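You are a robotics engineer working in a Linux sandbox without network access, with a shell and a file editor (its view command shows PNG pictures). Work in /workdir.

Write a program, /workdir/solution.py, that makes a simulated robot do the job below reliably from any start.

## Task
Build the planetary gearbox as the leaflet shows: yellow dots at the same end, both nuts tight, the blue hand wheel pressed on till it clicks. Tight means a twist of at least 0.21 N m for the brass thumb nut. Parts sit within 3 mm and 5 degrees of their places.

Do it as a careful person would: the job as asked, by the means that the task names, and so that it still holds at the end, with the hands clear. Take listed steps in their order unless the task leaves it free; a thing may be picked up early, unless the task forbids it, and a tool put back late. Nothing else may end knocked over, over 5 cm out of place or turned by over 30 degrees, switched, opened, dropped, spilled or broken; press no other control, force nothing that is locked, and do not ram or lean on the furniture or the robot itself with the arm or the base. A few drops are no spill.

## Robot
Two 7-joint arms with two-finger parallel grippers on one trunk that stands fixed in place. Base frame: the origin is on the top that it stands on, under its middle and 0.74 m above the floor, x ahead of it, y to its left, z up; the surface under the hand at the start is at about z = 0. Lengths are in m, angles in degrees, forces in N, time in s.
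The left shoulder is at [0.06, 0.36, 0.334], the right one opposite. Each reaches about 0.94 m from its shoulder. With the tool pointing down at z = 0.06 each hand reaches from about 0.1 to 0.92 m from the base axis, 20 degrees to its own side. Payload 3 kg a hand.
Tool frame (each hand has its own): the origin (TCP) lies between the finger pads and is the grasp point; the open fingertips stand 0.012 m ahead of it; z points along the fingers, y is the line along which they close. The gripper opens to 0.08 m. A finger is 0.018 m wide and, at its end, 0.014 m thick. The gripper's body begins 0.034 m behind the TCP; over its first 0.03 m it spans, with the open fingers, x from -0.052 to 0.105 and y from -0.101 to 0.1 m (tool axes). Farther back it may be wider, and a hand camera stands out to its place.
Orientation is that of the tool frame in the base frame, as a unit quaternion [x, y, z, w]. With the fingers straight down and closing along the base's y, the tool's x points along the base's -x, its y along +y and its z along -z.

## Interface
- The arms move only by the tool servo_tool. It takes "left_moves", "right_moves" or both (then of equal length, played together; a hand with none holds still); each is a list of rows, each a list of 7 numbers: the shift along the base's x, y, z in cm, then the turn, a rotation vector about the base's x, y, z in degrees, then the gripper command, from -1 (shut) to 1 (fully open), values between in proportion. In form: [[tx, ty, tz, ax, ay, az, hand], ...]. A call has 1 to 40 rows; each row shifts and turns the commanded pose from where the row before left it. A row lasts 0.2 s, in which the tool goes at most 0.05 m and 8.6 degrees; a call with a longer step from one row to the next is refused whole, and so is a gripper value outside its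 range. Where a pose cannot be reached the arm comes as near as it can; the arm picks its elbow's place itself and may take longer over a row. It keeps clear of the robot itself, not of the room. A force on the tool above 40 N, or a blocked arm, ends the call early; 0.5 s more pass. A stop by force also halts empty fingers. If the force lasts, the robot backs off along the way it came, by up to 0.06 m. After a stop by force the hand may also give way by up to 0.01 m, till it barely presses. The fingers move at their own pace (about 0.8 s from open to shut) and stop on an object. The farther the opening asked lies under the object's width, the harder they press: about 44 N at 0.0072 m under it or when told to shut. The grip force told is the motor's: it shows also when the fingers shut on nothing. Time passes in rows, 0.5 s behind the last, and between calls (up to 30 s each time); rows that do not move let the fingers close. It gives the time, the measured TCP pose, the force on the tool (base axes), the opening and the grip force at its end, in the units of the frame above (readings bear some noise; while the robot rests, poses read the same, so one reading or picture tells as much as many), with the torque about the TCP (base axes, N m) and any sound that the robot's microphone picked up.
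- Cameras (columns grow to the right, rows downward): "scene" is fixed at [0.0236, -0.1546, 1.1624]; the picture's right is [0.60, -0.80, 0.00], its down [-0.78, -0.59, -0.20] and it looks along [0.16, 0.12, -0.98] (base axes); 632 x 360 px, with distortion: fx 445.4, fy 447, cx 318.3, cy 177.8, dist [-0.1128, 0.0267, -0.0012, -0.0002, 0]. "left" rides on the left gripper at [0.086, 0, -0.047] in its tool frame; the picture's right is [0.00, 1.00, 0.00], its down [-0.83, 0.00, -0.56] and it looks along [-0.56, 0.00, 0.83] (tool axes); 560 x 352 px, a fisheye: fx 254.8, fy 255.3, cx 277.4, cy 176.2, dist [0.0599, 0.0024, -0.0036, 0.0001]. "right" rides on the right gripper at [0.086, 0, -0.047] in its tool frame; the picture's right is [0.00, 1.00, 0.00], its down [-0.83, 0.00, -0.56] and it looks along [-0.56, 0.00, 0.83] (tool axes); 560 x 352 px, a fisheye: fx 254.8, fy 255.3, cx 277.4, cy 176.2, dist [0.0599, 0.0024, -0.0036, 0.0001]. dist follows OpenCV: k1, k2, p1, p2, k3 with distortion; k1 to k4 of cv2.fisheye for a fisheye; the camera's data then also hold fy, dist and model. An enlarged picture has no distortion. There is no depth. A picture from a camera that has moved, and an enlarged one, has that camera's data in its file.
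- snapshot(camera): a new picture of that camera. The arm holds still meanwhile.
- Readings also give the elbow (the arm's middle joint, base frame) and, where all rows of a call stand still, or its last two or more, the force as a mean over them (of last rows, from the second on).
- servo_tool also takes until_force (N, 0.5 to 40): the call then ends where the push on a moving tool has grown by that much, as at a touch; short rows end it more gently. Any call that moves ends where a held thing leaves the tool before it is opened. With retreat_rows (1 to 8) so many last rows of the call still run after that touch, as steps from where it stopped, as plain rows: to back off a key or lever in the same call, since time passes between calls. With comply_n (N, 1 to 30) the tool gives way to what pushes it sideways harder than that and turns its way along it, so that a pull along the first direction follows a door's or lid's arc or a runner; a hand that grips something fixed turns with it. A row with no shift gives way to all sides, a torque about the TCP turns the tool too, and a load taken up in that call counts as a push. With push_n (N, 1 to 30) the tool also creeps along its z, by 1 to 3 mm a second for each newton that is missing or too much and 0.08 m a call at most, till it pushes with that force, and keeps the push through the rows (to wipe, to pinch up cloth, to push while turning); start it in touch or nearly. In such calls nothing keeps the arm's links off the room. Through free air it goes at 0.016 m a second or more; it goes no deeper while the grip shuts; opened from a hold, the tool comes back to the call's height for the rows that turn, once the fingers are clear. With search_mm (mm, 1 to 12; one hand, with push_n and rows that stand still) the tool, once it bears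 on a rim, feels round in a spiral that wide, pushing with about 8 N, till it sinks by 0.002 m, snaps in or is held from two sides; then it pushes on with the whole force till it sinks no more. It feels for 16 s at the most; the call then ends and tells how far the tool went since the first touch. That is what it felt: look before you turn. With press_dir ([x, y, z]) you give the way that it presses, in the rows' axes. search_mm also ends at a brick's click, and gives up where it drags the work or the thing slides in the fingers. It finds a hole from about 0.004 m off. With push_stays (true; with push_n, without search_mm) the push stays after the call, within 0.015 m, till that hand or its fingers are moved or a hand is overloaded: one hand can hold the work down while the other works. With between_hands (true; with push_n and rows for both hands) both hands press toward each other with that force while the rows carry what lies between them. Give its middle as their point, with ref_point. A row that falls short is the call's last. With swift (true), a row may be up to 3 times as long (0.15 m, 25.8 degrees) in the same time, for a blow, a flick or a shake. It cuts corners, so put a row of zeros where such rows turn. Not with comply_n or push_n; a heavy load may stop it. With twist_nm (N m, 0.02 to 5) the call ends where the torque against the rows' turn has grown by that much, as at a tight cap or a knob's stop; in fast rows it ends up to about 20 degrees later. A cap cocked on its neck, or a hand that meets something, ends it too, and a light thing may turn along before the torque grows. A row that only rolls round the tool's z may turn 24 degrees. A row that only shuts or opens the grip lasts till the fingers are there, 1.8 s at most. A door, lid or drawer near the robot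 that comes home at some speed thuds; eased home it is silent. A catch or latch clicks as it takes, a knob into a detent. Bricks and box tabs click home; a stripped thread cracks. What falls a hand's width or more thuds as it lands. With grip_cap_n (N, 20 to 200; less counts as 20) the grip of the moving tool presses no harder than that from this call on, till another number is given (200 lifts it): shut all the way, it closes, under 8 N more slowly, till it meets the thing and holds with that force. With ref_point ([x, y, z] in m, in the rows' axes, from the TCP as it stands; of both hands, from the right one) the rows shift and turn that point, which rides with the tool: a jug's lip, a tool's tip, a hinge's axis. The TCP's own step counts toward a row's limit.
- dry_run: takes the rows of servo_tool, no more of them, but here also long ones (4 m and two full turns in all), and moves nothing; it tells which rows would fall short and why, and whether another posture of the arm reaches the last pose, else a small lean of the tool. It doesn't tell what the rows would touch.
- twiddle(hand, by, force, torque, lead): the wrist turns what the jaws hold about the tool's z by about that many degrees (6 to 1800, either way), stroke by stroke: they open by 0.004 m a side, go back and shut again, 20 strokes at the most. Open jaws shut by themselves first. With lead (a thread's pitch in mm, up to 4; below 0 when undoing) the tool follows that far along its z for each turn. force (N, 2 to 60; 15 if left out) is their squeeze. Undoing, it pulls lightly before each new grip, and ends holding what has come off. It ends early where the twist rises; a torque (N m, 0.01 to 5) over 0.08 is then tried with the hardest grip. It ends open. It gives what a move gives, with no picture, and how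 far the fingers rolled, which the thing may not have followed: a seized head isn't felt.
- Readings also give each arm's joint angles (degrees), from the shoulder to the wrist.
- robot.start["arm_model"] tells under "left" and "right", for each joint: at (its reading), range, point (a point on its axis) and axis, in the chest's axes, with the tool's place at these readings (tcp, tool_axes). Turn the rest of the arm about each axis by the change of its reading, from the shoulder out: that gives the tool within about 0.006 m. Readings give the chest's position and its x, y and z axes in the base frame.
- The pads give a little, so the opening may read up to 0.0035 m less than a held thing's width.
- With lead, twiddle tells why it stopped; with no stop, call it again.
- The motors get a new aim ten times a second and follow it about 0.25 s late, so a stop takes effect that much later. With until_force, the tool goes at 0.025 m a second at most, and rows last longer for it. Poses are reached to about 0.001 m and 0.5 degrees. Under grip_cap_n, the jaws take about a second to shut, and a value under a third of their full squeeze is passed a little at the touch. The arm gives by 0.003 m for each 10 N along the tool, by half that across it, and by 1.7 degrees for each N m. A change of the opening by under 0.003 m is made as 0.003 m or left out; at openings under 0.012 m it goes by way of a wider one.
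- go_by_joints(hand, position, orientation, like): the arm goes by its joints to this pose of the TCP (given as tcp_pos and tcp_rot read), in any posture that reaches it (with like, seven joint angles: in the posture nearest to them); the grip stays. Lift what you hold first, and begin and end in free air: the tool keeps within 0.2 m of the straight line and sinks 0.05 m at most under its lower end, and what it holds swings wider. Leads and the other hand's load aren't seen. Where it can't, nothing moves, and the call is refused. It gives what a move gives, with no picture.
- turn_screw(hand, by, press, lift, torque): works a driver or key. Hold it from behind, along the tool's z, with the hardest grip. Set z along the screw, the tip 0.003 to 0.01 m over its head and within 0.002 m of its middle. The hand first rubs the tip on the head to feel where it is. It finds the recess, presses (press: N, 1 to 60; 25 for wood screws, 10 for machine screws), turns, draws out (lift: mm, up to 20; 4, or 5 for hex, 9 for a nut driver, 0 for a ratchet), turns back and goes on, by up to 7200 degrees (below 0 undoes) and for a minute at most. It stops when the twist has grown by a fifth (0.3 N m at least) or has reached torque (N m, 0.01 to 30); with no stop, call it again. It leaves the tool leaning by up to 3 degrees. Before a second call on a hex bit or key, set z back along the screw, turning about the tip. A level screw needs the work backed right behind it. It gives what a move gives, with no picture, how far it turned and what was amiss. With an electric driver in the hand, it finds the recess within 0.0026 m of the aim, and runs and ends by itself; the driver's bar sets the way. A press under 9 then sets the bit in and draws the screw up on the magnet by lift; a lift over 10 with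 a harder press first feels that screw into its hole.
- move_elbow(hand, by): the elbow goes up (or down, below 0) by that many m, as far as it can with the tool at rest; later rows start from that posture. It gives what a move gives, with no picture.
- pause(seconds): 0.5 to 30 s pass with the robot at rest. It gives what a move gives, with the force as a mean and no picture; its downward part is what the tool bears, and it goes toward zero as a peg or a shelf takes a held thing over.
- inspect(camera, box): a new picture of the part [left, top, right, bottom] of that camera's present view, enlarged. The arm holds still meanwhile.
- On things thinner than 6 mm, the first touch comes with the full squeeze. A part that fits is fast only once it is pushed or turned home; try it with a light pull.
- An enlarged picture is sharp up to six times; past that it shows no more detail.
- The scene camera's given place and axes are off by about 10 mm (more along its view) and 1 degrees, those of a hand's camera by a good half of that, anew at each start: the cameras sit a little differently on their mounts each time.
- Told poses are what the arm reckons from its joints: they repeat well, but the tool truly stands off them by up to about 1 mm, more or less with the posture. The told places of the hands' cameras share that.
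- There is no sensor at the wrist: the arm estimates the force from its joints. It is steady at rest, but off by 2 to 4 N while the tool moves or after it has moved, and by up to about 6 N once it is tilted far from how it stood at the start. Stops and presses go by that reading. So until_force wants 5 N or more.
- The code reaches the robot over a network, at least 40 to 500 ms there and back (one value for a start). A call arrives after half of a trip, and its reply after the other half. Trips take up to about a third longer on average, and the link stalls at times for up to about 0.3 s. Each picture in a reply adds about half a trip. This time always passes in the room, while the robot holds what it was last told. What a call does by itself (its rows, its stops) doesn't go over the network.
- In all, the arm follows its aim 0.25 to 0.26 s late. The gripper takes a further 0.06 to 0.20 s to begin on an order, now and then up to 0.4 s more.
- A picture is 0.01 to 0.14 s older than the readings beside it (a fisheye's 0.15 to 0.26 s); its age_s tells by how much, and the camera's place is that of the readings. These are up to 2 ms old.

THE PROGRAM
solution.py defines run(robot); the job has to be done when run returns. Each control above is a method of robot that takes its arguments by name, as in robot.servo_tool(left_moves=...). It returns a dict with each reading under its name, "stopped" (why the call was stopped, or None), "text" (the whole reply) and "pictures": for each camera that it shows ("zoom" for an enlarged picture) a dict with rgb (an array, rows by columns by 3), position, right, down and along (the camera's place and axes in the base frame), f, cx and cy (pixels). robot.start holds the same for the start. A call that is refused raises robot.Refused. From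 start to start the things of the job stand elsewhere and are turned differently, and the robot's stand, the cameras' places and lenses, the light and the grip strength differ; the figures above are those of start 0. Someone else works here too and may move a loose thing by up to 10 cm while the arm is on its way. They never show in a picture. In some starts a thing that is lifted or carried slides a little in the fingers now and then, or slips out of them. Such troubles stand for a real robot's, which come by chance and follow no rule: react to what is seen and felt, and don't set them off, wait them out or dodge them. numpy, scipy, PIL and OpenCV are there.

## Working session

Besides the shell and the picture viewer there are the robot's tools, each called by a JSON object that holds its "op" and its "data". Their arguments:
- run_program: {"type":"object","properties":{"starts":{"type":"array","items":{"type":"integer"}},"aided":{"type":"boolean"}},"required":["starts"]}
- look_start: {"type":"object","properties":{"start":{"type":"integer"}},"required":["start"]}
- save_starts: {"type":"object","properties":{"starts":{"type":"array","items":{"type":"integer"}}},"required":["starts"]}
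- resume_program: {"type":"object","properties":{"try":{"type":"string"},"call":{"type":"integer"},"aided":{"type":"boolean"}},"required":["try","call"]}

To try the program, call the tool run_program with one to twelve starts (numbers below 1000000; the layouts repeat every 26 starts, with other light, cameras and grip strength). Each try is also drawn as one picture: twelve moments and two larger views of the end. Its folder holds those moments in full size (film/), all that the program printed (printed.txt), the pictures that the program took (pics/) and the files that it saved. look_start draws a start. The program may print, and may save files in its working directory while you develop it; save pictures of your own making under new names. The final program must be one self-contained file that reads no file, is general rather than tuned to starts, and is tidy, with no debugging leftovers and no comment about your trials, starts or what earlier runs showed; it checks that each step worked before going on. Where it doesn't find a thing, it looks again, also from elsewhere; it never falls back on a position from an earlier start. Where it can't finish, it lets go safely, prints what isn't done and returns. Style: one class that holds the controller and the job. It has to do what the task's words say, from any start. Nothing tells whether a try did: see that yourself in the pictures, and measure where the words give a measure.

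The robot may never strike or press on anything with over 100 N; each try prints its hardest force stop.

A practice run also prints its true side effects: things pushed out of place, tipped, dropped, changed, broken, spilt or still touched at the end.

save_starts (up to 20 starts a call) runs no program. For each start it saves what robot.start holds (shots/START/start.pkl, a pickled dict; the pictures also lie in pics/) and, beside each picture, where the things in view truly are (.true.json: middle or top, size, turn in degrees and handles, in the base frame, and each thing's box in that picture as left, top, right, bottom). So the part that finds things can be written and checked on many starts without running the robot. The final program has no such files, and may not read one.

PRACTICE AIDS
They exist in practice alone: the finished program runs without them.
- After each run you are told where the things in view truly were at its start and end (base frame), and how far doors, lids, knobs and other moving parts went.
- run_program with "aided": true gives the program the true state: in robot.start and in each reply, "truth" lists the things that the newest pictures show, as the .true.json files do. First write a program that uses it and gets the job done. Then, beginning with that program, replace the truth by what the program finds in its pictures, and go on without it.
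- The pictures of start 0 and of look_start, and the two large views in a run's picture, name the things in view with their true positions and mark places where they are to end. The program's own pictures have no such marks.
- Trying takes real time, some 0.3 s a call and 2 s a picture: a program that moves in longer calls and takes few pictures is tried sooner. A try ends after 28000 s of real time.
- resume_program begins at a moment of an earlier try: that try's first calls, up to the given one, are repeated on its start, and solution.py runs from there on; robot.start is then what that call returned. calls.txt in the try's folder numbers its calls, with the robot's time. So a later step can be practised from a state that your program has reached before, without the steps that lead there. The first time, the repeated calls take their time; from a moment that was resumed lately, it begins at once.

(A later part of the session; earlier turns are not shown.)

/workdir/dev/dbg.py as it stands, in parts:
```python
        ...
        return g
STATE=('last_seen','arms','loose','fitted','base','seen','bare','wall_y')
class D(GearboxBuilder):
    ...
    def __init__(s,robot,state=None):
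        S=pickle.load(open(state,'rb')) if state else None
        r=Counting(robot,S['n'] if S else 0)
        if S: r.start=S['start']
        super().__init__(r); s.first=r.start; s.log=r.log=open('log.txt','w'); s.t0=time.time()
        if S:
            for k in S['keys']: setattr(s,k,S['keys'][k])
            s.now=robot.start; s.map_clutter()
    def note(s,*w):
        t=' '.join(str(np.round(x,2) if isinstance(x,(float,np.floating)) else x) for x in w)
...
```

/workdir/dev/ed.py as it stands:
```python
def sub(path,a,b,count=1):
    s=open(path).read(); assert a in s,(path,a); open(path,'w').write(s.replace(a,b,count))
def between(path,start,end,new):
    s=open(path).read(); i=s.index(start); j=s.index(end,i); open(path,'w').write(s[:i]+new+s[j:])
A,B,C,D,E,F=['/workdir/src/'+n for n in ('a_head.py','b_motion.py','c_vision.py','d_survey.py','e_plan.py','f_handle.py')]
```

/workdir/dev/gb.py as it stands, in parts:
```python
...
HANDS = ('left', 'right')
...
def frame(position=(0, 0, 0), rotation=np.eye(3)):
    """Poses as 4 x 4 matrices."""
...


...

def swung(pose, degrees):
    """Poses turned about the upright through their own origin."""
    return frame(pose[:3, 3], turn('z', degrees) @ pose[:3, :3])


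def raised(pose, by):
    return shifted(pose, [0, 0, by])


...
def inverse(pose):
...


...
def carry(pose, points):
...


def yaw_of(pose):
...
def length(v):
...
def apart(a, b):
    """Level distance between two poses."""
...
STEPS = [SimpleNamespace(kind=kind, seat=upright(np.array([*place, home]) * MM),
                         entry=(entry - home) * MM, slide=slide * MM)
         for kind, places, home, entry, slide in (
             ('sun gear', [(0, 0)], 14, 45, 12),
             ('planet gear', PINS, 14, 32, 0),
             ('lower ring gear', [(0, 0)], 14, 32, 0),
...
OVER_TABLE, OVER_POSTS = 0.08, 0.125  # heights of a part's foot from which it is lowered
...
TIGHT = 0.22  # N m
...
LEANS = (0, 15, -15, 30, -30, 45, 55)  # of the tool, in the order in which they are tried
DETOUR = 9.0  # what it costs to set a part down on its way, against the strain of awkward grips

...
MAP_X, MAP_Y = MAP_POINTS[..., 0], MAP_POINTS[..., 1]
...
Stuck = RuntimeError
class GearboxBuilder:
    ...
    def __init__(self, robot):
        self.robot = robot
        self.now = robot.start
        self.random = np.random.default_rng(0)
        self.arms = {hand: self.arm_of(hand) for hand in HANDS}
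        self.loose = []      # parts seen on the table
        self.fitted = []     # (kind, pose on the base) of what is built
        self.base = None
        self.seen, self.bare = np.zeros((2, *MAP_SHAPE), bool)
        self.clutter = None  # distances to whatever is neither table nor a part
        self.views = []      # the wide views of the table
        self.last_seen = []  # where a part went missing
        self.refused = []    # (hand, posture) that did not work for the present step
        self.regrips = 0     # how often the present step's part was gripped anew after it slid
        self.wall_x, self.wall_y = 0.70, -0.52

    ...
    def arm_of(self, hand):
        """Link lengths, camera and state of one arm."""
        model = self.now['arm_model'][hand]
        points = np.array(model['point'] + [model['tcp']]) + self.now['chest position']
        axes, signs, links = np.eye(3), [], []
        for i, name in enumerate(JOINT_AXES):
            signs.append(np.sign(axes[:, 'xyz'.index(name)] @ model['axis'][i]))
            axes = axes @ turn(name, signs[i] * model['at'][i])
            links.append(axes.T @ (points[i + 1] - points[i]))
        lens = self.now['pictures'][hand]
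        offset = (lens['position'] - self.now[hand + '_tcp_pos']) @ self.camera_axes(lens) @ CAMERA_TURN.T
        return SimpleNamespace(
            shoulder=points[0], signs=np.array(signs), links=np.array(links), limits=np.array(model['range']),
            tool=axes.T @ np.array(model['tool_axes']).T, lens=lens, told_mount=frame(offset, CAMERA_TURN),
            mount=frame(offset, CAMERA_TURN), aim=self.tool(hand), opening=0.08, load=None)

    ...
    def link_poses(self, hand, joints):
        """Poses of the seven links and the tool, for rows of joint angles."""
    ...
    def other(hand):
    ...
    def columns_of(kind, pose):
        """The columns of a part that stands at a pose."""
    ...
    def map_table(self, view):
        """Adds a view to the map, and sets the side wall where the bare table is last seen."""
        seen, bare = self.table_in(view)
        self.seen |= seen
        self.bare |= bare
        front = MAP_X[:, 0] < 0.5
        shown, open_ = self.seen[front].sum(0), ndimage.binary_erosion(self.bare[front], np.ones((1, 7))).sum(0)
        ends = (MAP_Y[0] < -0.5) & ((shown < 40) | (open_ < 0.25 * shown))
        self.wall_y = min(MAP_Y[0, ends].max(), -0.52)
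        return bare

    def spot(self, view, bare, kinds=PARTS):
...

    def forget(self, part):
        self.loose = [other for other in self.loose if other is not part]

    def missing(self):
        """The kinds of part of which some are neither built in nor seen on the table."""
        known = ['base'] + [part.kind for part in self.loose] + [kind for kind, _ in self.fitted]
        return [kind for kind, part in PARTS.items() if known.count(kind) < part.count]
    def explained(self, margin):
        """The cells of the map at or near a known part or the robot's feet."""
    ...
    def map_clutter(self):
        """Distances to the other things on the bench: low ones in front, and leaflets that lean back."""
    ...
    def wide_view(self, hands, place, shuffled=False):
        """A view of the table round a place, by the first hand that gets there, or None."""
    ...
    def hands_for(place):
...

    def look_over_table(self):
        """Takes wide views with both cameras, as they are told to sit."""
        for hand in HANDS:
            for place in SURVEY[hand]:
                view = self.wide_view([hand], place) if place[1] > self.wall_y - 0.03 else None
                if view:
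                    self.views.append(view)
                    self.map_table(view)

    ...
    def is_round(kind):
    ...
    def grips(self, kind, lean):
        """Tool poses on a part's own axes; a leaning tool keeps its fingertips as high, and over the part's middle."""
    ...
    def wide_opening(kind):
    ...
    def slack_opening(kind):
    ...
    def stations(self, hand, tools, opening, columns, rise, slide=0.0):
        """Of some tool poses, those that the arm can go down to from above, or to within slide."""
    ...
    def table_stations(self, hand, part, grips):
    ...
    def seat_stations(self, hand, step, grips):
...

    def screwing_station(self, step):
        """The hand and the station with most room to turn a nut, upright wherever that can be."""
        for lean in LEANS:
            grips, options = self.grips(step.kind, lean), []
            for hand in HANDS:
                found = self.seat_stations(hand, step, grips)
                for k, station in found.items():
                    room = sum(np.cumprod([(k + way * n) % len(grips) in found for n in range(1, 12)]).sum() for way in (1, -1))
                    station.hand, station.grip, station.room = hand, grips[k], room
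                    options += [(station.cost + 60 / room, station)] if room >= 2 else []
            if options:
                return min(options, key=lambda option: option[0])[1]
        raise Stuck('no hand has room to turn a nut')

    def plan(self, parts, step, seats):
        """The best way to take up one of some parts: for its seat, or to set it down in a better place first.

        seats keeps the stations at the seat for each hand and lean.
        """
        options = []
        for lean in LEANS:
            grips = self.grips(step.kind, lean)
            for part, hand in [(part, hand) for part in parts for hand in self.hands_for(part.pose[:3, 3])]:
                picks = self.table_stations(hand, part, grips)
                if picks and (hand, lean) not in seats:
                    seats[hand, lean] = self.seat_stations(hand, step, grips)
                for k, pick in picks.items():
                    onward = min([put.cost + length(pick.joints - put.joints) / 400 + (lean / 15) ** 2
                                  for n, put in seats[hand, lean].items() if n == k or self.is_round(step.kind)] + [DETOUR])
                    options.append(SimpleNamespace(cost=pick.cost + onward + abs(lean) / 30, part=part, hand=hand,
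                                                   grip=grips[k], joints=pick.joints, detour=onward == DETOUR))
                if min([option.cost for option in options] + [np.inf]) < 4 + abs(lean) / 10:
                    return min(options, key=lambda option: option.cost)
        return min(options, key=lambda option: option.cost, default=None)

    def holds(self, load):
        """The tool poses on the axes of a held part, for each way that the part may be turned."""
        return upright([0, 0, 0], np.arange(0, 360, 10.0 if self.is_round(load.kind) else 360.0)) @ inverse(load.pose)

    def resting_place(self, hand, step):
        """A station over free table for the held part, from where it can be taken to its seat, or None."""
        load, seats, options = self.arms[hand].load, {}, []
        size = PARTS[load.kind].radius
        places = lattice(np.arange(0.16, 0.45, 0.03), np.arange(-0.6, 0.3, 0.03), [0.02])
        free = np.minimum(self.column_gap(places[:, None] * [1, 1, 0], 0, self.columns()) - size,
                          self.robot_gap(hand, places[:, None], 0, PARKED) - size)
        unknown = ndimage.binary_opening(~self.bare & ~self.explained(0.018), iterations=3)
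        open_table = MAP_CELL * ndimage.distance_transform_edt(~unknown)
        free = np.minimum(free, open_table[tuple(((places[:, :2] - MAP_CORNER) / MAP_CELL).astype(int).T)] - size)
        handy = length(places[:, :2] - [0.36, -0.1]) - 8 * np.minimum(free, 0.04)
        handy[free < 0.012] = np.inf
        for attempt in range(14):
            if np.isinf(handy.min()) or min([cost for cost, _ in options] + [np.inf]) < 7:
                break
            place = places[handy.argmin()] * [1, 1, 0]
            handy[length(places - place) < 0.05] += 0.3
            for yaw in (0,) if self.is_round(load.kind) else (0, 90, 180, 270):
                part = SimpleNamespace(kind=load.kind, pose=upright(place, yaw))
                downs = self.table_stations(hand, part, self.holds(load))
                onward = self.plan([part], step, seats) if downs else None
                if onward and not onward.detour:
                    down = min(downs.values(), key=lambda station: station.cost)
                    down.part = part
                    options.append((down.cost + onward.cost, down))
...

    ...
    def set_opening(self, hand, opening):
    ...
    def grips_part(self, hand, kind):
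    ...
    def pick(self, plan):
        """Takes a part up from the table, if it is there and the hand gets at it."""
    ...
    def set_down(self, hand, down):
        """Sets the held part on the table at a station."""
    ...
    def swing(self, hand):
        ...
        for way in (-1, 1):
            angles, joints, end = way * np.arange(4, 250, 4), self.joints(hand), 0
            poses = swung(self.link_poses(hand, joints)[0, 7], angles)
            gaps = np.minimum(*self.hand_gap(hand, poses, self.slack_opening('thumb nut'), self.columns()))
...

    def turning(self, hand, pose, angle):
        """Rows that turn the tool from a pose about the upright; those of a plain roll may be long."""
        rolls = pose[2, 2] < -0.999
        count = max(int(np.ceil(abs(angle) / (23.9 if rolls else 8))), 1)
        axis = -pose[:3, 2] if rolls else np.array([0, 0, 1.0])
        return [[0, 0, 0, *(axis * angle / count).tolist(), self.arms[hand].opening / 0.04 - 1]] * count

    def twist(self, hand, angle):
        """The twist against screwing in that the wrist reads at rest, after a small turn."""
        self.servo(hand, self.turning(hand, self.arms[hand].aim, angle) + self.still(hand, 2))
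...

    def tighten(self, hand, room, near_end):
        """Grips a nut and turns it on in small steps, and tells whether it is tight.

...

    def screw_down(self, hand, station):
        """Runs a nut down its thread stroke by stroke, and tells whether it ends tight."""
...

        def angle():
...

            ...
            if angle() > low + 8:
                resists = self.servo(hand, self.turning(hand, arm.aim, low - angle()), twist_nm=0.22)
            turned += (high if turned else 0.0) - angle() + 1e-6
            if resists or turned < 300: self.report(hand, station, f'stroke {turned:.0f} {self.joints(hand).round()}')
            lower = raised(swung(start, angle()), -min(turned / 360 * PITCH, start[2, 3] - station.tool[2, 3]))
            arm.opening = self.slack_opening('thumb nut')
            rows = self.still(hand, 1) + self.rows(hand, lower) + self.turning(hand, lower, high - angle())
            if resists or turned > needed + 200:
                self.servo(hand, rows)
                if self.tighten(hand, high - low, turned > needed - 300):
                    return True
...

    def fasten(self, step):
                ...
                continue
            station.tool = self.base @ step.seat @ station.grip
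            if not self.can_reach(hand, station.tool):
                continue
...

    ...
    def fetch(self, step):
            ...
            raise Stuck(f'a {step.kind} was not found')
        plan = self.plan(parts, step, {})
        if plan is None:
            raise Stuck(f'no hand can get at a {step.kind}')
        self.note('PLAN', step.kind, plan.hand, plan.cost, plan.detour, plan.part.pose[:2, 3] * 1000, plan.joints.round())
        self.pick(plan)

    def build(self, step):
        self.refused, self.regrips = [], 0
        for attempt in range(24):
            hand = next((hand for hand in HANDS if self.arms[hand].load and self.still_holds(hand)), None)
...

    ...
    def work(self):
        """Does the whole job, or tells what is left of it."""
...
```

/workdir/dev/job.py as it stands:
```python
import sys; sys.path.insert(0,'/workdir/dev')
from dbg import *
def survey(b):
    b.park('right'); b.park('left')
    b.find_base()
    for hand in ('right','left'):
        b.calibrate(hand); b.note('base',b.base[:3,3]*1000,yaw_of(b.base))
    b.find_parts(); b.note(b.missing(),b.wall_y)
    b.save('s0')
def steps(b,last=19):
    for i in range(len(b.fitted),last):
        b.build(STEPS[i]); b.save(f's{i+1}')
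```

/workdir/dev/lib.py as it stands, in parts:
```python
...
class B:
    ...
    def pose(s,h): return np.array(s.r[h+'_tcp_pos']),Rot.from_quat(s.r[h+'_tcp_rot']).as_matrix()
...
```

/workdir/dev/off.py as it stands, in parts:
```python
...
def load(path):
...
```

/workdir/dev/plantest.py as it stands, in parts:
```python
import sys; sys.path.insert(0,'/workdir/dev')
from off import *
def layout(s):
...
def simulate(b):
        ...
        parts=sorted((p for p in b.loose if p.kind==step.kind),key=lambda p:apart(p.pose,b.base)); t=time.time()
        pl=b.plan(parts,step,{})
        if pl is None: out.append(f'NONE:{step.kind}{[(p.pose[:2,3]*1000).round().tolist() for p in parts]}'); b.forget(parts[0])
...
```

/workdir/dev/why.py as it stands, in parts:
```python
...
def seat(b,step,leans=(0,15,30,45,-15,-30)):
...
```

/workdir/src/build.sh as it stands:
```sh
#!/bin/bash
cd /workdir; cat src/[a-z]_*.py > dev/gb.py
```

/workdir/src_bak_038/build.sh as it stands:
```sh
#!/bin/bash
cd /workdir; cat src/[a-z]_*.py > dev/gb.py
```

View /tmp/m.png

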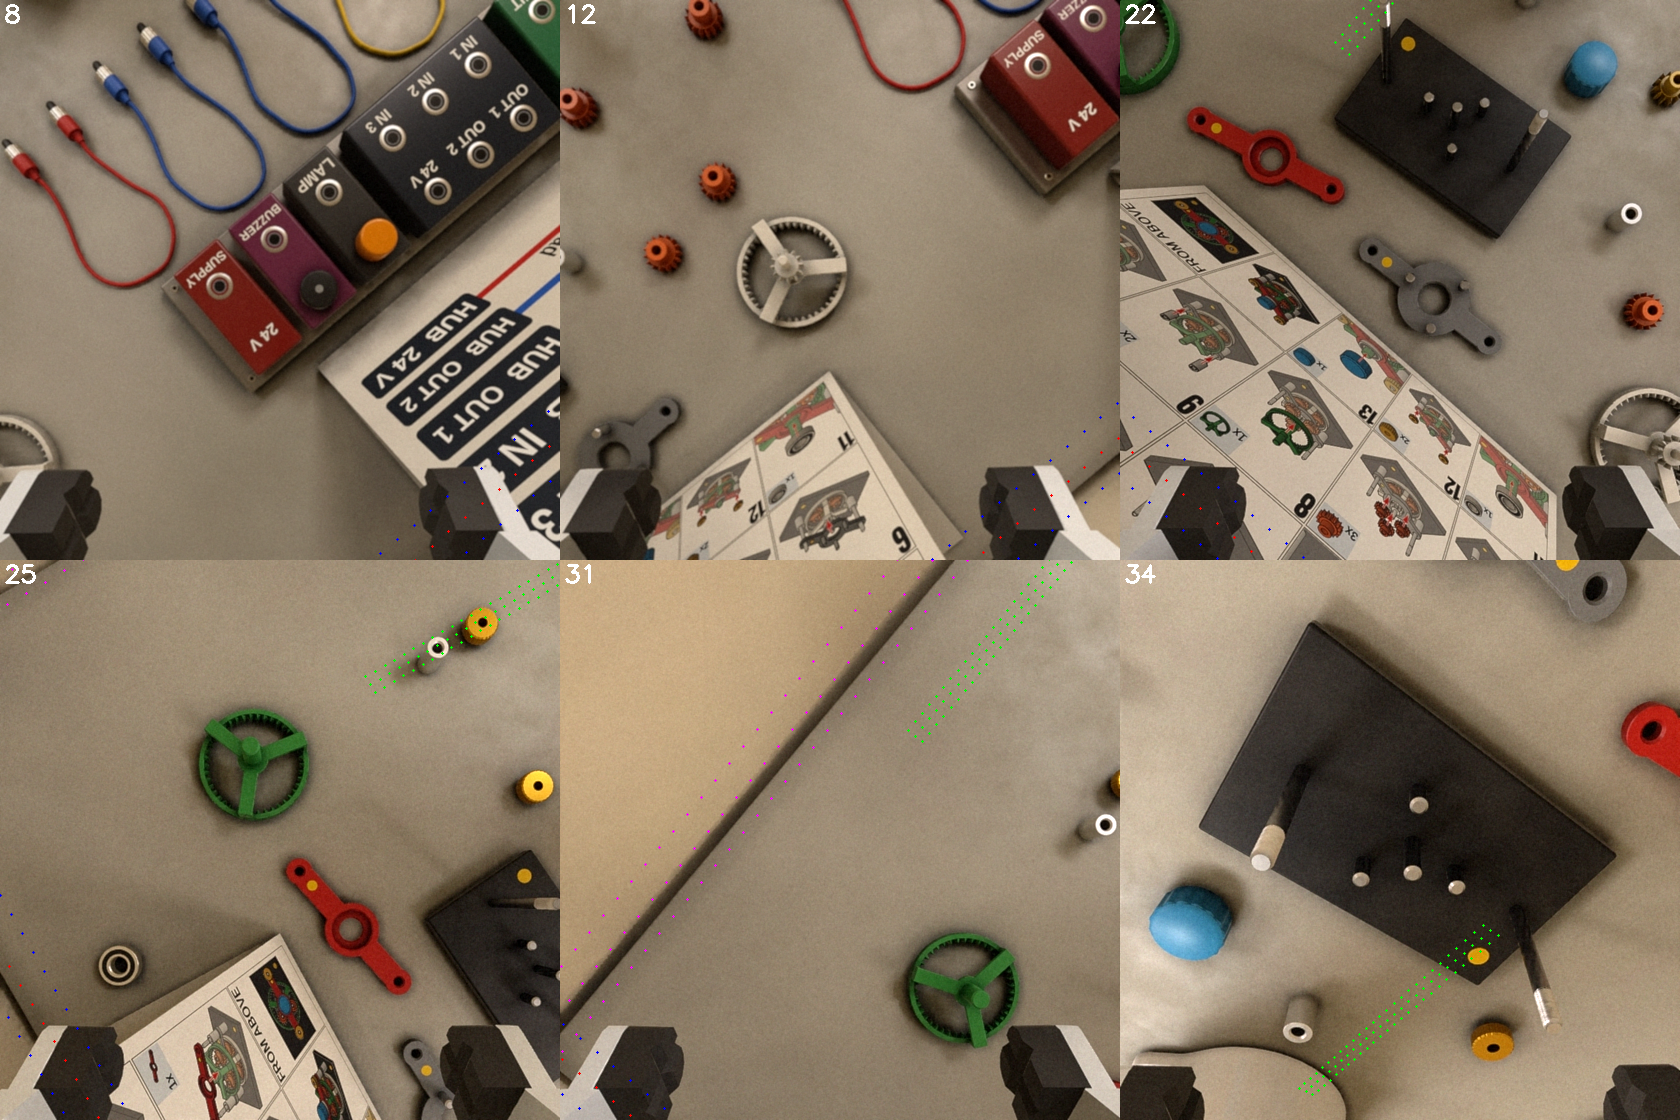

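```bash
cd /workdir; cat > /tmp/e2.py <<'E'
import sys; sys.path.insert(0,'/workdir/dev')
from ed import *
sub(D,'''"""Adds a view to the map, and sets the side wall where the bare table is last seen."""''','''"""Adds a view to the map, and sets the walls where the bare table is last seen."""''')
sub(D,'''        self.wall_y = min(MAP_Y[0, ends].max(), -0.52)
''','''        self.wall_y = min(MAP_Y[0, ends].max(), -0.52)
        self.wall_x = np.clip(MAP_X[self.bare.sum(1) > 20, 0].max(initial=0) + 0.012, 0.7, 0.73)
''')
sub(E,'''    def holds(self, load):''','''    def hemmed_in(self, part):
        """Whether no hand will get at a loose part once the steps before its own are done."""
        turn = max(k for k, step in enumerate(STEPS) if step.kind == part.kind)
        later = [step.kind for step in STEPS[turn + 1:]]
        things = [('base', self.base)] + [(step.kind, self.base @ step.seat) for step in STEPS[:turn]]
        things += [(other.kind, other.pose) for other in self.loose if other.kind in later]
        columns = np.concatenate([self.columns_of(*thing) for thing in things])
        return not any(self.stations(hand, part.pose @ self.grips(part.kind, lean), self.wide_opening(part.kind), columns, OVER_TABLE)
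                       for lean in LEANS for hand in self.hands_for(part.pose[:3, 3]))

    def holds(self, load):''')
between(F,"    def tighten(self, hand, room, near_end):","    def screw_down(",'''    def tighten(self, hand, room):
        """Grips a nut and turns it on in small steps, and tells whether it is tight.

        The wrist's reading drifts, so where it has risen the twist is measured as what goes when the fingers open.
        """
        self.set_opening(hand, 0.0)
        step = min(5.0, room / 4)
        readings, twists, widths = [self.twist(hand, 0)], [], []
        for turned in np.arange(step, min(room, 120), step):
            readings.append(self.twist(hand, -step))
            widths.append(self.now[hand + '_width'] * 1000)
            if readings[-1] - min(readings) > 0.16:
                self.arms[hand].opening = self.slack_opening('thumb nut')
                twists.append(readings[-1] - self.twist(hand, 0))
                self.note('  released', turned, readings[-1], twists[-1])
                self.set_opening(hand, 0.0)
            if np.sum(np.array(twists) > TIGHT) > 1:
                for _ in range(int(min(room - turned, 30) / step)):
                    readings.append(self.twist(hand, -step))
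                    widths.append(self.now[hand + '_width'] * 1000)
                self.note('twists OK', np.array(twists), np.array(readings), np.array(widths))
                return self.grips_part(hand, 'thumb nut')
            if turned > 32 and max(twists, default=0) < TIGHT / 2:
                break
        self.note('twists', np.array(twists), np.array(readings), np.array(widths))
        return False

''')
sub(F,"if self.tighten(hand, high - low, turned > needed - 300):","if self.tighten(hand, high - low):")
sub(F,"twist_nm=0.22)","twist_nm=0.25)")
sub(F,"turned > needed + 200:","turned > needed:")
sub(F,'''        plan = self.plan(parts, step, {})
        if plan is None:
''','''        plan = self.plan(parts, step, {})
        for part in 3 * parts:
            if plan is None:
                self.look_round(part)
                plan = self.plan(parts, step, {})
        if plan is None:
''')
sub(F,'''    def build(self, step):
        self.refused, self.regrips = [], 0
''','''    def make_room(self):
        """Moves the parts that the gearbox would hem in to a better place, while a hand still gets at them."""
        for part in [part for part in self.loose if not hasattr(part, 'free')]:
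            step = next(step for step in STEPS[::-1] if step.kind == part.kind)
            if apart(part.pose, self.base) > 0.25 or not self.hemmed_in(part):
                part.free = True
                continue
            plan = self.plan([part], step, {})
            self.note('HEMMED', part.kind, part.pose[:2, 3] * 1000, plan and plan.cost)
            if plan:
                self.pick(plan)
                for attempt in range(5):
                    if self.arms[plan.hand].load:
                        self.set_down(plan.hand, self.resting_place(plan.hand, step) or self.arms[plan.hand].load.source)
                if self.arms[plan.hand].load:
                    raise Stuck(f'a {part.kind} could not be set down')

    def build(self, step):
        self.refused = []
        self.make_room()
        self.refused, self.regrips = [], 0
''')
sub(D,'''    def look_over_table(self):''','''    def look_round(self, part):
        """Takes another view of the table round a part, to know better how much room there is."""
        view = self.wide_view(self.hands_for(part.pose[:3, 3]), part.pose[:3, 3], shuffled=True)
        if view:
            self.map_table(view)
            self.map_clutter()

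    def look_over_table(self):''')
sub('/workdir/dev/dbg.py',"'bare','wall_y')","'bare','wall_y','wall_x')")
sub('/workdir/dev/plantest.py',"    out=[]\n","""    out=[]; t=time.time(); b.wall_x=np.clip(MAP_X[b.bare.sum(1)>20,0].max(initial=0)+.012,.7,.73)
    for p in list(b.loose):
        if apart(p.pose,b.base)<.25 and b.hemmed_in(p):
            step=next(s for s in STEPS[::-1] if s.kind==p.kind); pl=b.plan([p],step,{}); out.append(f'HEM:{p.kind}{(p.pose[:2,3]*1000).round()}:{pl and round(pl.cost)}')
            if pl:
                b.forget(p); b.arms[pl.hand].load=SimpleNamespace(kind=step.kind,pose=inverse(pl.grip)); d=b.resting_place(pl.hand,step); b.arms[pl.hand].load=None
                out.append(f'->{d and (d.part.pose[:2,3]*1000).round()}'); b.loose.append(d.part if d else p)
    out.append(f'[{time.time()-t:.0f}s]')
""")
E
python3 /tmp/e2.py; bash src/build.sh; cat dev/p2.txt; OMP_NUM_THREADS=1 python3 dev/plantest.py 8
```

```text
17 l4/15 l3 r3 r4 l1 l3 l4 l2 r4/15 r3 l13/55D r2 l2 l6/15 l2 l2 l1 (screw l0 room 22) r3/15 (screw l0 room 22) l1
18 l7/15 l3 l4/15 l4 l2 l4 l7/15 l5 l3 l4/15 l4/15 r8/30 r7/30 r9D-FAIL:spacer sleeve[79s] r10/15D-FAIL:bearing bridge r10/30 r7/30 (screw l0 room 22) r10D (screw l15 room 2) l3
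8 [3s] l2 l1 l3 l2 l1 l4 r5/15 l6/15 l4 l3/15 l3/15 r3/15 r8/30 NONE:spacer sleeve[[179.0, -329.0]] l10/30 r13/45D r5/15 (screw l0 room 22) l10/30 (screw l0 room 22) l1
```

```bash
cd /workdir; cat > /tmp/e3.py <<'E'
import sys; sys.path.insert(0,'/workdir/dev')
from ed import *
between(E,"        later = [step.kind for step in STEPS[turn + 1:]]","    def holds(self, load):",'''        present = self.fitted, self.loose
        self.fitted = [(step.kind, step.seat) for step in STEPS[:turn]]
        self.loose = [other for other in self.loose if other.kind in [step.kind for step in STEPS[turn + 1:]]]
        free = any(self.table_stations(hand, part, self.grips(part.kind, lean))
                   for lean in LEANS for hand in self.hands_for(part.pose[:3, 3]))
        self.fitted, self.loose = present
        return not free

''')
E
python3 /tmp/e3.py; bash src/build.sh; cat > /tmp/v18.py <<'E'
import sys; sys.path.insert(0,'/workdir/dev')
from plantest import *
from why import *
b=layout(18); print(b.base[:2,3],yaw_of(b.base))
L=b.loose
for i in (13,14,17):
    b.fitted=[(s.kind,s.seat) for s in STEPS[:i]]; b.loose=[p for p in L if p.kind in [s.kind for s in STEPS[i:]]]
    print(STEPS[i].kind,(b.base@STEPS[i].seat)[:3,3].round(3)); seat(b,STEPS[i],LEANS+(-45,65))
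print([(p.kind[:8],(p.pose[:2,3]*1000).round().astype(int).tolist(),round(yaw_of(p.pose))) for p in L])
E
OMP_NUM_THREADS=1 python3 /tmp/v18.py; OMP_NUM_THREADS=1 python3 dev/plantest.py 8; cat dev/p2.txt
```

```text
[ 0.24 -0.34] 79.50203092497031
spacer sleeve [ 0.23 -0.41  0.05]
left    0 rrppppppppppppppprrrpppppppppppppppr
left   15 rrrppppppppppppppprppppppppppppppprr
left  -15 rppppppppppppppprrrrrppppppppppppppp
left   30 ppprpppppppppppprrrrrpppppppppppprpp
left  -30 rrrpppppppppppprrrrrrrpppppppppppprr
left   45 ppppppppppppppprrrrriipppppppppppppp
left   55 ppppppppppppppprrrriiipppppppppppppp
left  -45 rrippppppppppppppppppppppppppppppprr
left   65 pppppppppppppprrrrriiiippppppppppppp
right   0 rrppppppppppppppprrrpppppppppppppppr
right  15 rrrppppppppppppppprppppppppppppppprr
right -15 rppppppppppppppprrrrrppppppppppppppp
right  30 ppprpppppppppppprrrrrpppppppppppprpp
right -30 rrrpppppppppppprrrrrrrpppppppppppprr
right  45 ppppppppppppppprrrrr##pppppppppppppp
right  55 ppppppppppppppprrrr###pppppppppppppp
right -45 rr#ppppppppppppppppppppppppppppppprr
right  65 pppppppppppppprrrrr####ppppppppppppp
bearing bridge [ 0.24 -0.34  0.07]
left    0 rrrr#rrrrrr#rr
left   15 rrrrrrrrrrr##r
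left  -15 rrrr##rrrrrrrr
left   30 rrrrrrrrrrr###
left  -30 rrrr###rrrrrrr
left   45 pprrrrpppri##p
left   55 pprrppppppp##p
left  -45 rrrr###rrrrrrr
left   65 pppppppppppppp
right   0 rrrrurrrrrrurr
right  15 rrrrrrrrrrriir
right -15 rrrriirrrrrrrr
right  30 rrrrrrrrrrraai
right -30 rrrraairrrrrrr
right  45 pprrrrpppra##p
right  55 pprrppppppp##p
right -45 rrrr###rrrrrrr
right  65 pppppppppppppp
thumb nut [ 0.23 -0.41  0.08]
left    0 rrrraaaaaaaaaarrrrrrrrarrrrrrrrarrrr
left   15 rrrrraaaaaaaurrrrrrrriiiiiiiu###arrr
left  -15 rrriiiiiiiu####rrrrrrrrrrrrrrrrrrrrr
left   30 rrrrrrrrrrrrrrrrrrrrriiiiiiiiu###rrr
left  -30 rrriiiiiiiiu###rrrrrrrrrrrrrrrrrrrrr
left   45 pprrrrrrrrrrrrrrrrrriiiiiiiiii####rp
left   55 ppprrrrrrrrrrrrrrrriiiiiiiiiiiu###pp
left  -45 rriiiiiiiiii###ppppppprrrrrrrrrrrrrr
left   65 pppppprrrrrrrrrrrrriiiiiiiiiiiuppppp
right   0 rrrruuuuuuuuuurrrrrrrrurrrrrrrrurrrr
right  15 rrrrriiiiiiiirrrrrrrriiiiiiiiiiiirrr
right -15 rrriiiiiiiiiiiirrrrrrrrrrrrrrrrrrrrr
right  30 rrrrrrrrrrrrrrrrrrrrriaaaaaaaaaairrr
right -30 rrriaaaaaaaaaairrrrrrrrrrrrrrrrrrrrr
right  45 pprrrrrrrrrrrrrrrrrr##############rp
right  55 ppprrrrrrrrrrrrrrrrc##############pp
right -45 rr#############ppppppprrrrrrrrrrrrrr
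right  65 pppppprrrrrrrrrrrrr############ppppp
[('bearing ', [438, -377], -76), ('lower ri', [421, -3], 0), ('upper ri', [478, -710], 0), ('pin brid', [417, -239], -7), ('spacer s', [294, -131], 0), ('spacer s', [352, -405], 0), ('thumb nu', [320, -695], 0), ('spacer s', [401, -596], 0), ('spacer s', [446, -535], 0), ('thumb nu', [359, -497], 0), ('planet g', [227, -182], 0), ('planet g', [318, -68], 0), ('sun gear', [100, -223], 0), ('ball bea', [190, -575], 0), ('planet g', [176, -95], 0), ('planet g', [235, -32], 0), ('planet g', [177, 43], 0), ('hand whe', [293, -205], 0), ('planet g', [252, 129], 0)]
8 HEM:spacer sleeve[ 179. -329.]:12 ->[ 370. -120.] [6s] l2 l1 l3 l2 l1 l4 l3 l6/15 l4 l3/15 l3/15 r3/15 r5/15 r8/30 l10/30 r13/45D r5/15 (screw l0 room 22) l10/30 (screw l0 room 22) l1
17 l4/15 l3 r3 r4 l1 l3 l4 l2 r4/15 r3 l13/55D r2 l2 l6/15 l2 l2 l1 (screw l0 room 22) r3/15 (screw l0 room 22) l1
18 l7/15 l3 l4/15 l4 l2 l4 l7/15 l5 l3 l4/15 l4/15 r8/30 r7/30 r9D-FAIL:spacer sleeve[79s] r10/15D-FAIL:bearing bridge r10/30 r7/30 (screw l0 room 22) r10D (screw l15 room 2) l3
19 l2 l2 l2 l2 l1 l7/15 r5/15 l2 l4/15 l3/15 r5/15 r4/15 r7/30 l9/30 l3 l5/15 l2 (screw l0 room 22) r4 (screw l0 room 22) l1
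21 l4 l3/15 r4/15 l4/15 l1 l3 l4 l2 r3/15 r5/15 r7/30 r3/15 l4/15 l13/45D l2 l2 r4 (screw l0 room 22) l1 (screw l0 room 22) l1
22 r5/15 l3 l3 l4/15 l1 l3 l4 l2 l3/15 r3/15 r4/15 r3/15 r3 l4 l2 l2 l1 (screw l0 room 22) r4/15 (screw l0 room 22) l2
```

```bash
cd /workdir; cat > /tmp/e4.py <<'E'
import sys; sys.path.insert(0,'/workdir/dev')
from ed import *
between(A,"def swung(pose, degrees):","def raised(",'''def swung(pose, degrees, about=np.zeros(3)):
    """Poses turned about the upright through a point on their own axes."""
    return frame(carry(pose, about[None])[0], turn('z', degrees) @ pose[:3, :3]) @ frame(-about)


''')
sub(A,"DETOUR = 9.0  # what it costs","DETOUR = 6.0  # what it costs")
sub(B,"opening=0.08, load=None)","opening=0.08, load=None, pivot=np.zeros(3))")
between(E,"    def screwing_station(self, step):","    def hemmed_in(",'''    def screwing_station(self, step):
        """The hand and the station with most room to turn a nut, upright wherever that can be."""
        options = []
        for lean in LEANS:
            grips = self.grips(step.kind, lean)
            for hand in HANDS:
                found = self.seat_stations(hand, step, grips)
                for k, station in found.items():
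                    room = sum(np.cumprod([(k + way * n) % len(grips) in found for n in range(1, 12)]).sum() for way in (1, -1))
                    station.hand, station.grip, station.room = hand, grips[k], room
                    options += [(station.cost + 80 / room + abs(lean) / 5, station)] if room >= 2 else []
            if min([cost for cost, _ in options] + [np.inf]) < 10 + abs(lean) / 5:
                break
        if not options:
            raise Stuck('no hand has room to turn a nut')
        return min(options, key=lambda option: option[0])[1]

    def seats(self, hand, step, lean):
        """The stations at a step's seat for one hand and lean, kept till the next plan is made."""
        if (hand, lean) not in self.known_seats:
            self.known_seats[hand, lean] = self.seat_stations(hand, step, self.grips(step.kind, lean))
            for station in self.known_seats[hand, lean].values():
                station.cost += (lean / 15) ** 2
        return self.known_seats[hand, lean]

    def easiest_seat(self, step):
        """About the least that a station at a step's seat costs."""
        least = np.inf
        for lean in LEANS:
            for hand in HANDS:
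                if least > 3 + (lean / 15) ** 2:
                    least = min([least] + [station.cost for station in self.seats(hand, step, lean).values()])
        return least

    def plan(self, parts, step):
        """The best way to take up one of some parts: for its seat, or to set it down in a better place first."""
        options, detour = [], max(self.easiest_seat(step), 3) + DETOUR
        for lean in LEANS:
            grips = self.grips(step.kind, lean)
            for part, hand in [(part, hand) for part in parts for hand in self.hands_for(part.pose[:3, 3])]:
                for k, pick in self.table_stations(hand, part, grips).items():
                    onward = min([put.cost + length(pick.joints - put.joints) / 400
                                  for n, put in self.seats(hand, step, lean).items()
                                  if n == k or self.is_round(step.kind)] + [detour])
                    options.append(SimpleNamespace(cost=pick.cost + onward + abs(lean) / 30, part=part, hand=hand,
                                                   grip=grips[k], joints=pick.joints, detour=onward == detour))
                if min([option.cost for option in options] + [np.inf]) < detour - DETOUR + 1 + abs(lean) / 10:
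                    return min(options, key=lambda option: option.cost)
        return min(options, key=lambda option: option.cost, default=None)

''')
sub(E,"load, seats, options = self.arms[hand].load, {}, []","load, options, self.known_seats = self.arms[hand].load, [], {}")
sub(E,"+ [np.inf]) < 7:","+ [np.inf]) < enough:")
sub(E,"        handy[free < 0.012] = np.inf\n","        handy[free < 0.012] = np.inf\n        enough = max(self.easiest_seat(step), 3) + 4\n")
sub(E,"self.plan([part], step, seats)","self.plan([part], step)")
sub(B,"        self.regrips = 0 ","        self.known_seats = {}\n        self.regrips = 0 ")
sub(F,'''        plan = self.plan(parts, step, {})
        for part in 3 * parts:''','''        self.known_seats = {}
        plan = self.plan(parts, step)
        for part in 3 * parts:''')
sub(F,"plan = self.plan(parts, step, {})","plan = self.plan(parts, step)")
sub(F,"            plan = self.plan([part], step, {})","            self.known_seats = {}\n            plan = self.plan([part], step)")
sub(F,"poses = swung(self.link_poses(hand, joints)[0, 7], angles)","poses = swung(self.link_poses(hand, joints)[0, 7], angles, self.arms[hand].pivot)")
between(F,"    def turning(self, hand, pose, angle):","    def twist(",'''    def turning(self, hand, pose, angle):
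        """Rows that turn the tool from a pose round a nut; those of a plain roll may be long."""
        arm, rolls = self.arms[hand], pose[2, 2] < -0.999
        count = max(int(np.ceil(abs(angle) / (23.9 if rolls else 8))), 1)
        axis = -pose[:3, 2] if rolls else np.array([0, 0, 1.0])
        shifts = np.diff(swung(pose, np.linspace(0, angle, count + 1), arm.pivot)[:, :3, 3], axis=0) * (not rolls)
        return [[*(100 * shift).tolist(), *(axis * angle / count).tolist(), arm.opening / 0.04 - 1] for shift in shifts]

''')
sub(F,"lower = raised(swung(start, angle()),","lower = raised(swung(start, angle(), arm.pivot),")
sub(F,"            station.tool = self.base @ step.seat @ station.grip\n","            station.tool, self.arms[hand].pivot = self.base @ step.seat @ station.grip, inverse(station.grip)[:3, 3]\n")
sub('/workdir/dev/plantest.py',"pl=b.plan([p],step,{})","b.known_seats={}; pl=b.plan([p],step)")
sub('/workdir/dev/plantest.py',"pl=b.plan(parts,step,{})","b.known_seats={}; pl=b.plan(parts,step)")
sub('/workdir/dev/dbg.py',"            s.now=robot.start; s.map_clutter()","            s.now=robot.start; s.map_clutter()\n            for a in s.arms.values(): a.__dict__.setdefault('pivot',np.zeros(3))")
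E
python3 /tmp/e4.py; bash src/build.sh; cat dev/p2.txt | tail -2; (OMP_NUM_THREADS=1 python3 dev/plantest.py 3 15 > dev/p3.txt 2>&1 &) ; OMP_NUM_THREADS=1 python3 dev/plantest.py 18; cat dev/p3.txt
```

```text
23 l4/15 l2 l2 l3 l1 l5/15 r5/15 r13/45D-FAIL:pin bridge l3 l3/15 r7/30 r4/15 r7/30 r12/55D l5/15 r7/30 r7/30 (screw l0 room 22) r4/15 (screw l0 room 22) l1
24 l3 l3 r4 r3 l1 l4 l5 l2 r3 r4 r5 r2 r4/15 l8/30 r3 l2 l1 (screw l0 room 22) l1 (screw l0 room 22) l1
18 [4s] l7/15 l3 l4/15 l4 l2 l4 l7/15 l5 l3 l4/15 l4/15 r8/30 r7/30 r14/45 r11/15D-FAIL:bearing bridge r10/30 r7/30 (screw l0 room 22) r10D (screw r45 room 13) l3
3 [2s] l5/15 l4/15 l4/15 r9D l2 l9/30 l4 l4 l5/15 l7/15 r10/15D r7/30 l9/30 l9/30 l3 l4 l8/30 (screw l30 room 8) l2 (screw l0 room 21) l2
```

```bash
cd /workdir; cat > /tmp/v18.py <<'E'
import sys; sys.path.insert(0,'/workdir/dev')
from plantest import *
from why import *
for lay,i in ((18,14),(23,7)):
    b=layout(lay); b.wall_x=.73; print(b.base[:2,3],yaw_of(b.base))
    L=b.loose
    b.fitted=[(s.kind,s.seat) for s in STEPS[:i]]; b.loose=[p for p in L if p.kind in [s.kind for s in STEPS[i:]]]
    step=STEPS[i]; part=[p for p in L if p.kind==step.kind][0]; print(part.pose[:2,3],yaw_of(part.pose))
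    for lean in LEANS:
        for h in HANDS: print(h,lean,'seat',{int(k):round(s.cost,1) for k,s in b.seats(h,step,lean).items()},'table',{int(k):round(s.cost,1) for k,s in b.table_stations(h,part,b.grips(step.kind,lean)).items()})
    pl=b.plan([part],step); print(pl.hand,pl.cost,pl.detour,b.easiest_seat(step))
    b.forget(part); b.arms[pl.hand].load=SimpleNamespace(kind=step.kind,pose=inverse(pl.grip))
    orig=b.table_stations
    def spy(h,p,g):
        r=orig(h,p,g)
        if len(g)==1: print('  down',(p.pose[:2,3]*1000).round(),round(yaw_of(p.pose)),len(r))
        return r
    b.table_stations=spy
    d=b.resting_place(pl.hand,step); print(d and d.part.pose[:2,3])
E
OMP_NUM_THREADS=1 python3 /tmp/v18.py 2>&1 | cut -c1-220 | awk '/down/{printf "%s;", $0; next} {print}' | sed 's/  */ /g'
```

```text
[ 0.24 -0.34] 79.50203092497031
[ 0.44 -0.38] -76.29971931592085
left 0 seat {4: np.float64(3.7), 11: np.float64(4.8)} table {}
right 0 seat {} table {0: np.float64(1.4), 1: np.float64(1.2), 2: np.float64(1.0), 3: np.float64(0.9), 4: np.float64(1.3), 5: np.float64(1.3), 6: np.float64(1.3), 7: np.float64(1.3), 8: np.float64(1.2), 9: np.float64(1.0
left 15 seat {11: np.float64(4.6), 12: np.float64(4.6)} table {7: np.float64(1.7), 8: np.float64(1.5), 9: np.float64(1.5)}
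right 15 seat {} table {0: np.float64(1.3), 1: np.float64(1.0), 2: np.float64(0.7), 3: np.float64(0.4), 4: np.float64(1.3), 5: np.float64(1.4), 6: np.float64(1.3), 7: np.float64(1.3), 8: np.float64(1.3), 9: np.float64(1.
left -15 seat {4: np.float64(2.9), 5: np.float64(4.0)} table {0: np.float64(1.5), 1: np.float64(1.4), 2: np.float64(1.4)}
right -15 seat {} table {0: np.float64(1.3), 1: np.float64(1.2), 2: np.float64(1.3), 3: np.float64(1.6), 4: np.float64(1.2), 5: np.float64(1.2), 6: np.float64(1.4), 7: np.float64(1.4), 8: np.float64(1.1), 9: np.float64(0
left 30 seat {11: np.float64(6.0), 12: np.float64(6.7), 13: np.float64(7.8)} table {4: np.float64(3.1), 5: np.float64(2.9), 6: np.float64(1.5), 7: np.float64(0.7), 8: np.float64(0.6), 9: np.float64(0.6), 10: np.float64(0
right 30 seat {} table {0: np.float64(2.2), 1: np.float64(2.3), 2: np.float64(2.0), 3: np.float64(1.2), 4: np.float64(2.2), 5: np.float64(1.8), 6: np.float64(1.1), 7: np.float64(0.9), 8: np.float64(1.3), 9: np.float64(1.
left -30 seat {4: np.float64(5.7), 5: np.float64(5.7), 6: np.float64(7.3)} table {0: np.float64(0.5), 1: np.float64(0.4), 2: np.float64(0.5), 3: np.float64(0.6), 11: np.float64(2.6), 12: np.float64(1.9), 13: np.float64(1
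right -30 seat {} table {0: np.float64(1.2), 1: np.float64(1.4), 2: np.float64(1.6), 3: np.float64(2.0), 4: np.float64(0.9), 5: np.float64(1.1), 6: np.float64(1.7), 7: np.float64(2.3), 8: np.float64(2.4), 9: np.float64(2
left 45 seat {11: np.float64(10.9), 12: np.float64(10.9)} table {5: np.float64(3.2), 6: np.float64(2.7), 7: np.float64(1.4), 8: np.float64(0.8), 9: np.float64(0.9), 10: np.float64(1.4)}
right 45 seat {11: np.float64(11.3), 12: np.float64(11.4)} table {5: np.float64(3.0), 6: np.float64(2.0), 7: np.float64(1.3), 8: np.float64(1.3), 9: np.float64(1.6), 10: np.float64(2.5), 11: np.float64(1.1), 12: np.float
left 55 seat {11: np.float64(15.6), 12: np.float64(15.5)} table {}
right 55 seat {11: np.float64(15.4), 12: np.float64(15.4)} table {}
right 10.586203146987687 True 3.7132120484898734
None
[ 0.29 -0.29] -87.39026838579143
[ 0.47 -0.2 ] -90.33949656138263
left 0 seat {0: np.float64(1.6), 1: np.float64(1.7), 2: np.float64(1.7), 3: np.float64(1.7), 4: np.float64(2.4), 5: np.float64(2.1), 6: np.float64(1.9), 7: np.float64(1.8), 8: np.float64(1.8), 9: np.float64(1.8), 10: np.
right 0 seat {} table {}
left 15 seat {0: np.float64(3.0), 1: np.float64(2.9), 2: np.float64(2.7), 3: np.float64(2.7), 4: np.float64(3.5), 5: np.float64(3.2), 9: np.float64(2.8), 10: np.float64(2.7), 11: np.float64(3.2), 12: np.float64(3.1), 13:
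right 15 seat {1: np.float64(11.1), 13: np.float64(11.6)} table {}
left -15 seat {0: np.float64(2.5), 1: np.float64(2.6), 2: np.float64(2.6), 3: np.float64(2.6), 4: np.float64(3.6), 5: np.float64(3.3), 6: np.float64(3.2), 7: np.float64(3.1), 8: np.float64(3.0), 9: np.float64(2.9), 10: n
right -15 seat {1: np.float64(11.4), 2: np.float64(11.0), 3: np.float64(11.3), 6: np.float64(11.4), 8: np.float64(11.0)} table {}
left 30 seat {4: np.float64(6.2), 5: np.float64(6.4), 9: np.float64(6.3), 10: np.float64(6.4)} table {}
right 30 seat {3: np.float64(7.1), 4: np.float64(6.6), 5: np.float64(6.8), 9: np.float64(15.1), 10: np.float64(15.2)} table {}
left -30 seat {0: np.float64(5.9), 1: np.float64(5.9), 2: np.float64(5.9), 3: np.float64(6.3), 11: np.float64(6.1), 12: np.float64(5.8), 13: np.float64(5.8)} table {}
right -30 seat {2: np.float64(14.8), 3: np.float64(15.2), 6: np.float64(15.5), 7: np.float64(14.8), 10: np.float64(7.2), 11: np.float64(6.8), 12: np.float64(6.8), 13: np.float64(7.1)} table {}
left 45 seat {} table {10: np.float64(3.5), 11: np.float64(3.7)}
right 45 seat {2: np.float64(12.2)} table {10: np.float64(2.9), 11: np.float64(4.0)}
left 55 seat {} table {}
right 55 seat {} table {}
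right 13.416464336375302 True 1.6423170977685282
None
```

```bash
cd /workdir; cat > /tmp/e5.py <<'E'
import sys; sys.path.insert(0,'/workdir/dev')
from ed import *
sub(D,'''    def forget(self, part):
        self.loose = [other for other in self.loose if other is not part]
''','''    def forget(self, part):
        """Strikes a part off the list, and takes the table where it stood as bare."""
        before = self.explained(0.018)
        self.loose = [other for other in self.loose if other is not part]
        self.bare |= before & ~self.explained(0.018)
''')
E
python3 /tmp/e5.py; bash src/build.sh; cat dev/p3.txt; (OMP_NUM_THREADS=1 python3 dev/plantest.py 23 > dev/p3.txt 2>&1 &) ; OMP_NUM_THREADS=1 python3 dev/plantest.py 18; sleep 20; cat dev/p3.txt
```

```text
3 [2s] l5/15 l4/15 l4/15 r9D l2 l9/30 l4 l4 l5/15 l7/15 r10/15D r7/30 l9/30 l9/30 l3 l4 l8/30 (screw l30 room 8) l2 (screw l0 room 21) l2
18 [6s] l7/15 l3 l4/15 l4 l2 l4 l7/15 l5 l3 l4/15 l4/15 r8/30 r7/30 r14/45 r11/15D r10/30 r7/30 (screw l0 room 22) r10D (screw r45 room 13) l3
23 [8s] l4/15 l2 l2 l3 l1 l5/15 r5/15 r13/45D l3 l3/15 r7/30 r4/15 r7/30 r12/55D l5/15 r7/30 r7/30 (screw l0 room 22) r4/15 (screw l0 room 22) l1
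l4 l2 l2 l5/15 l1 r5/15 r12/55D l5/15 l3/15 r4/15 l3/15 r3/15 r12/45D l14/55D l5/15 l2 l2 (screw l0 room 22) r7/30 (screw l0 room 22) l1
```

```bash
cd /workdir
cat > solution.py <<'E'
import os; os.environ['OMP_NUM_THREADS']='1'; os.environ['OPENBLAS_NUM_THREADS']='1'
import sys; sys.path.insert(0,'/workdir/dev')
from job import *
def run(robot):
    b=D(robot); b.limit=4500; b.work()
E
pkill -f plantest
```

```text
(no output)
```

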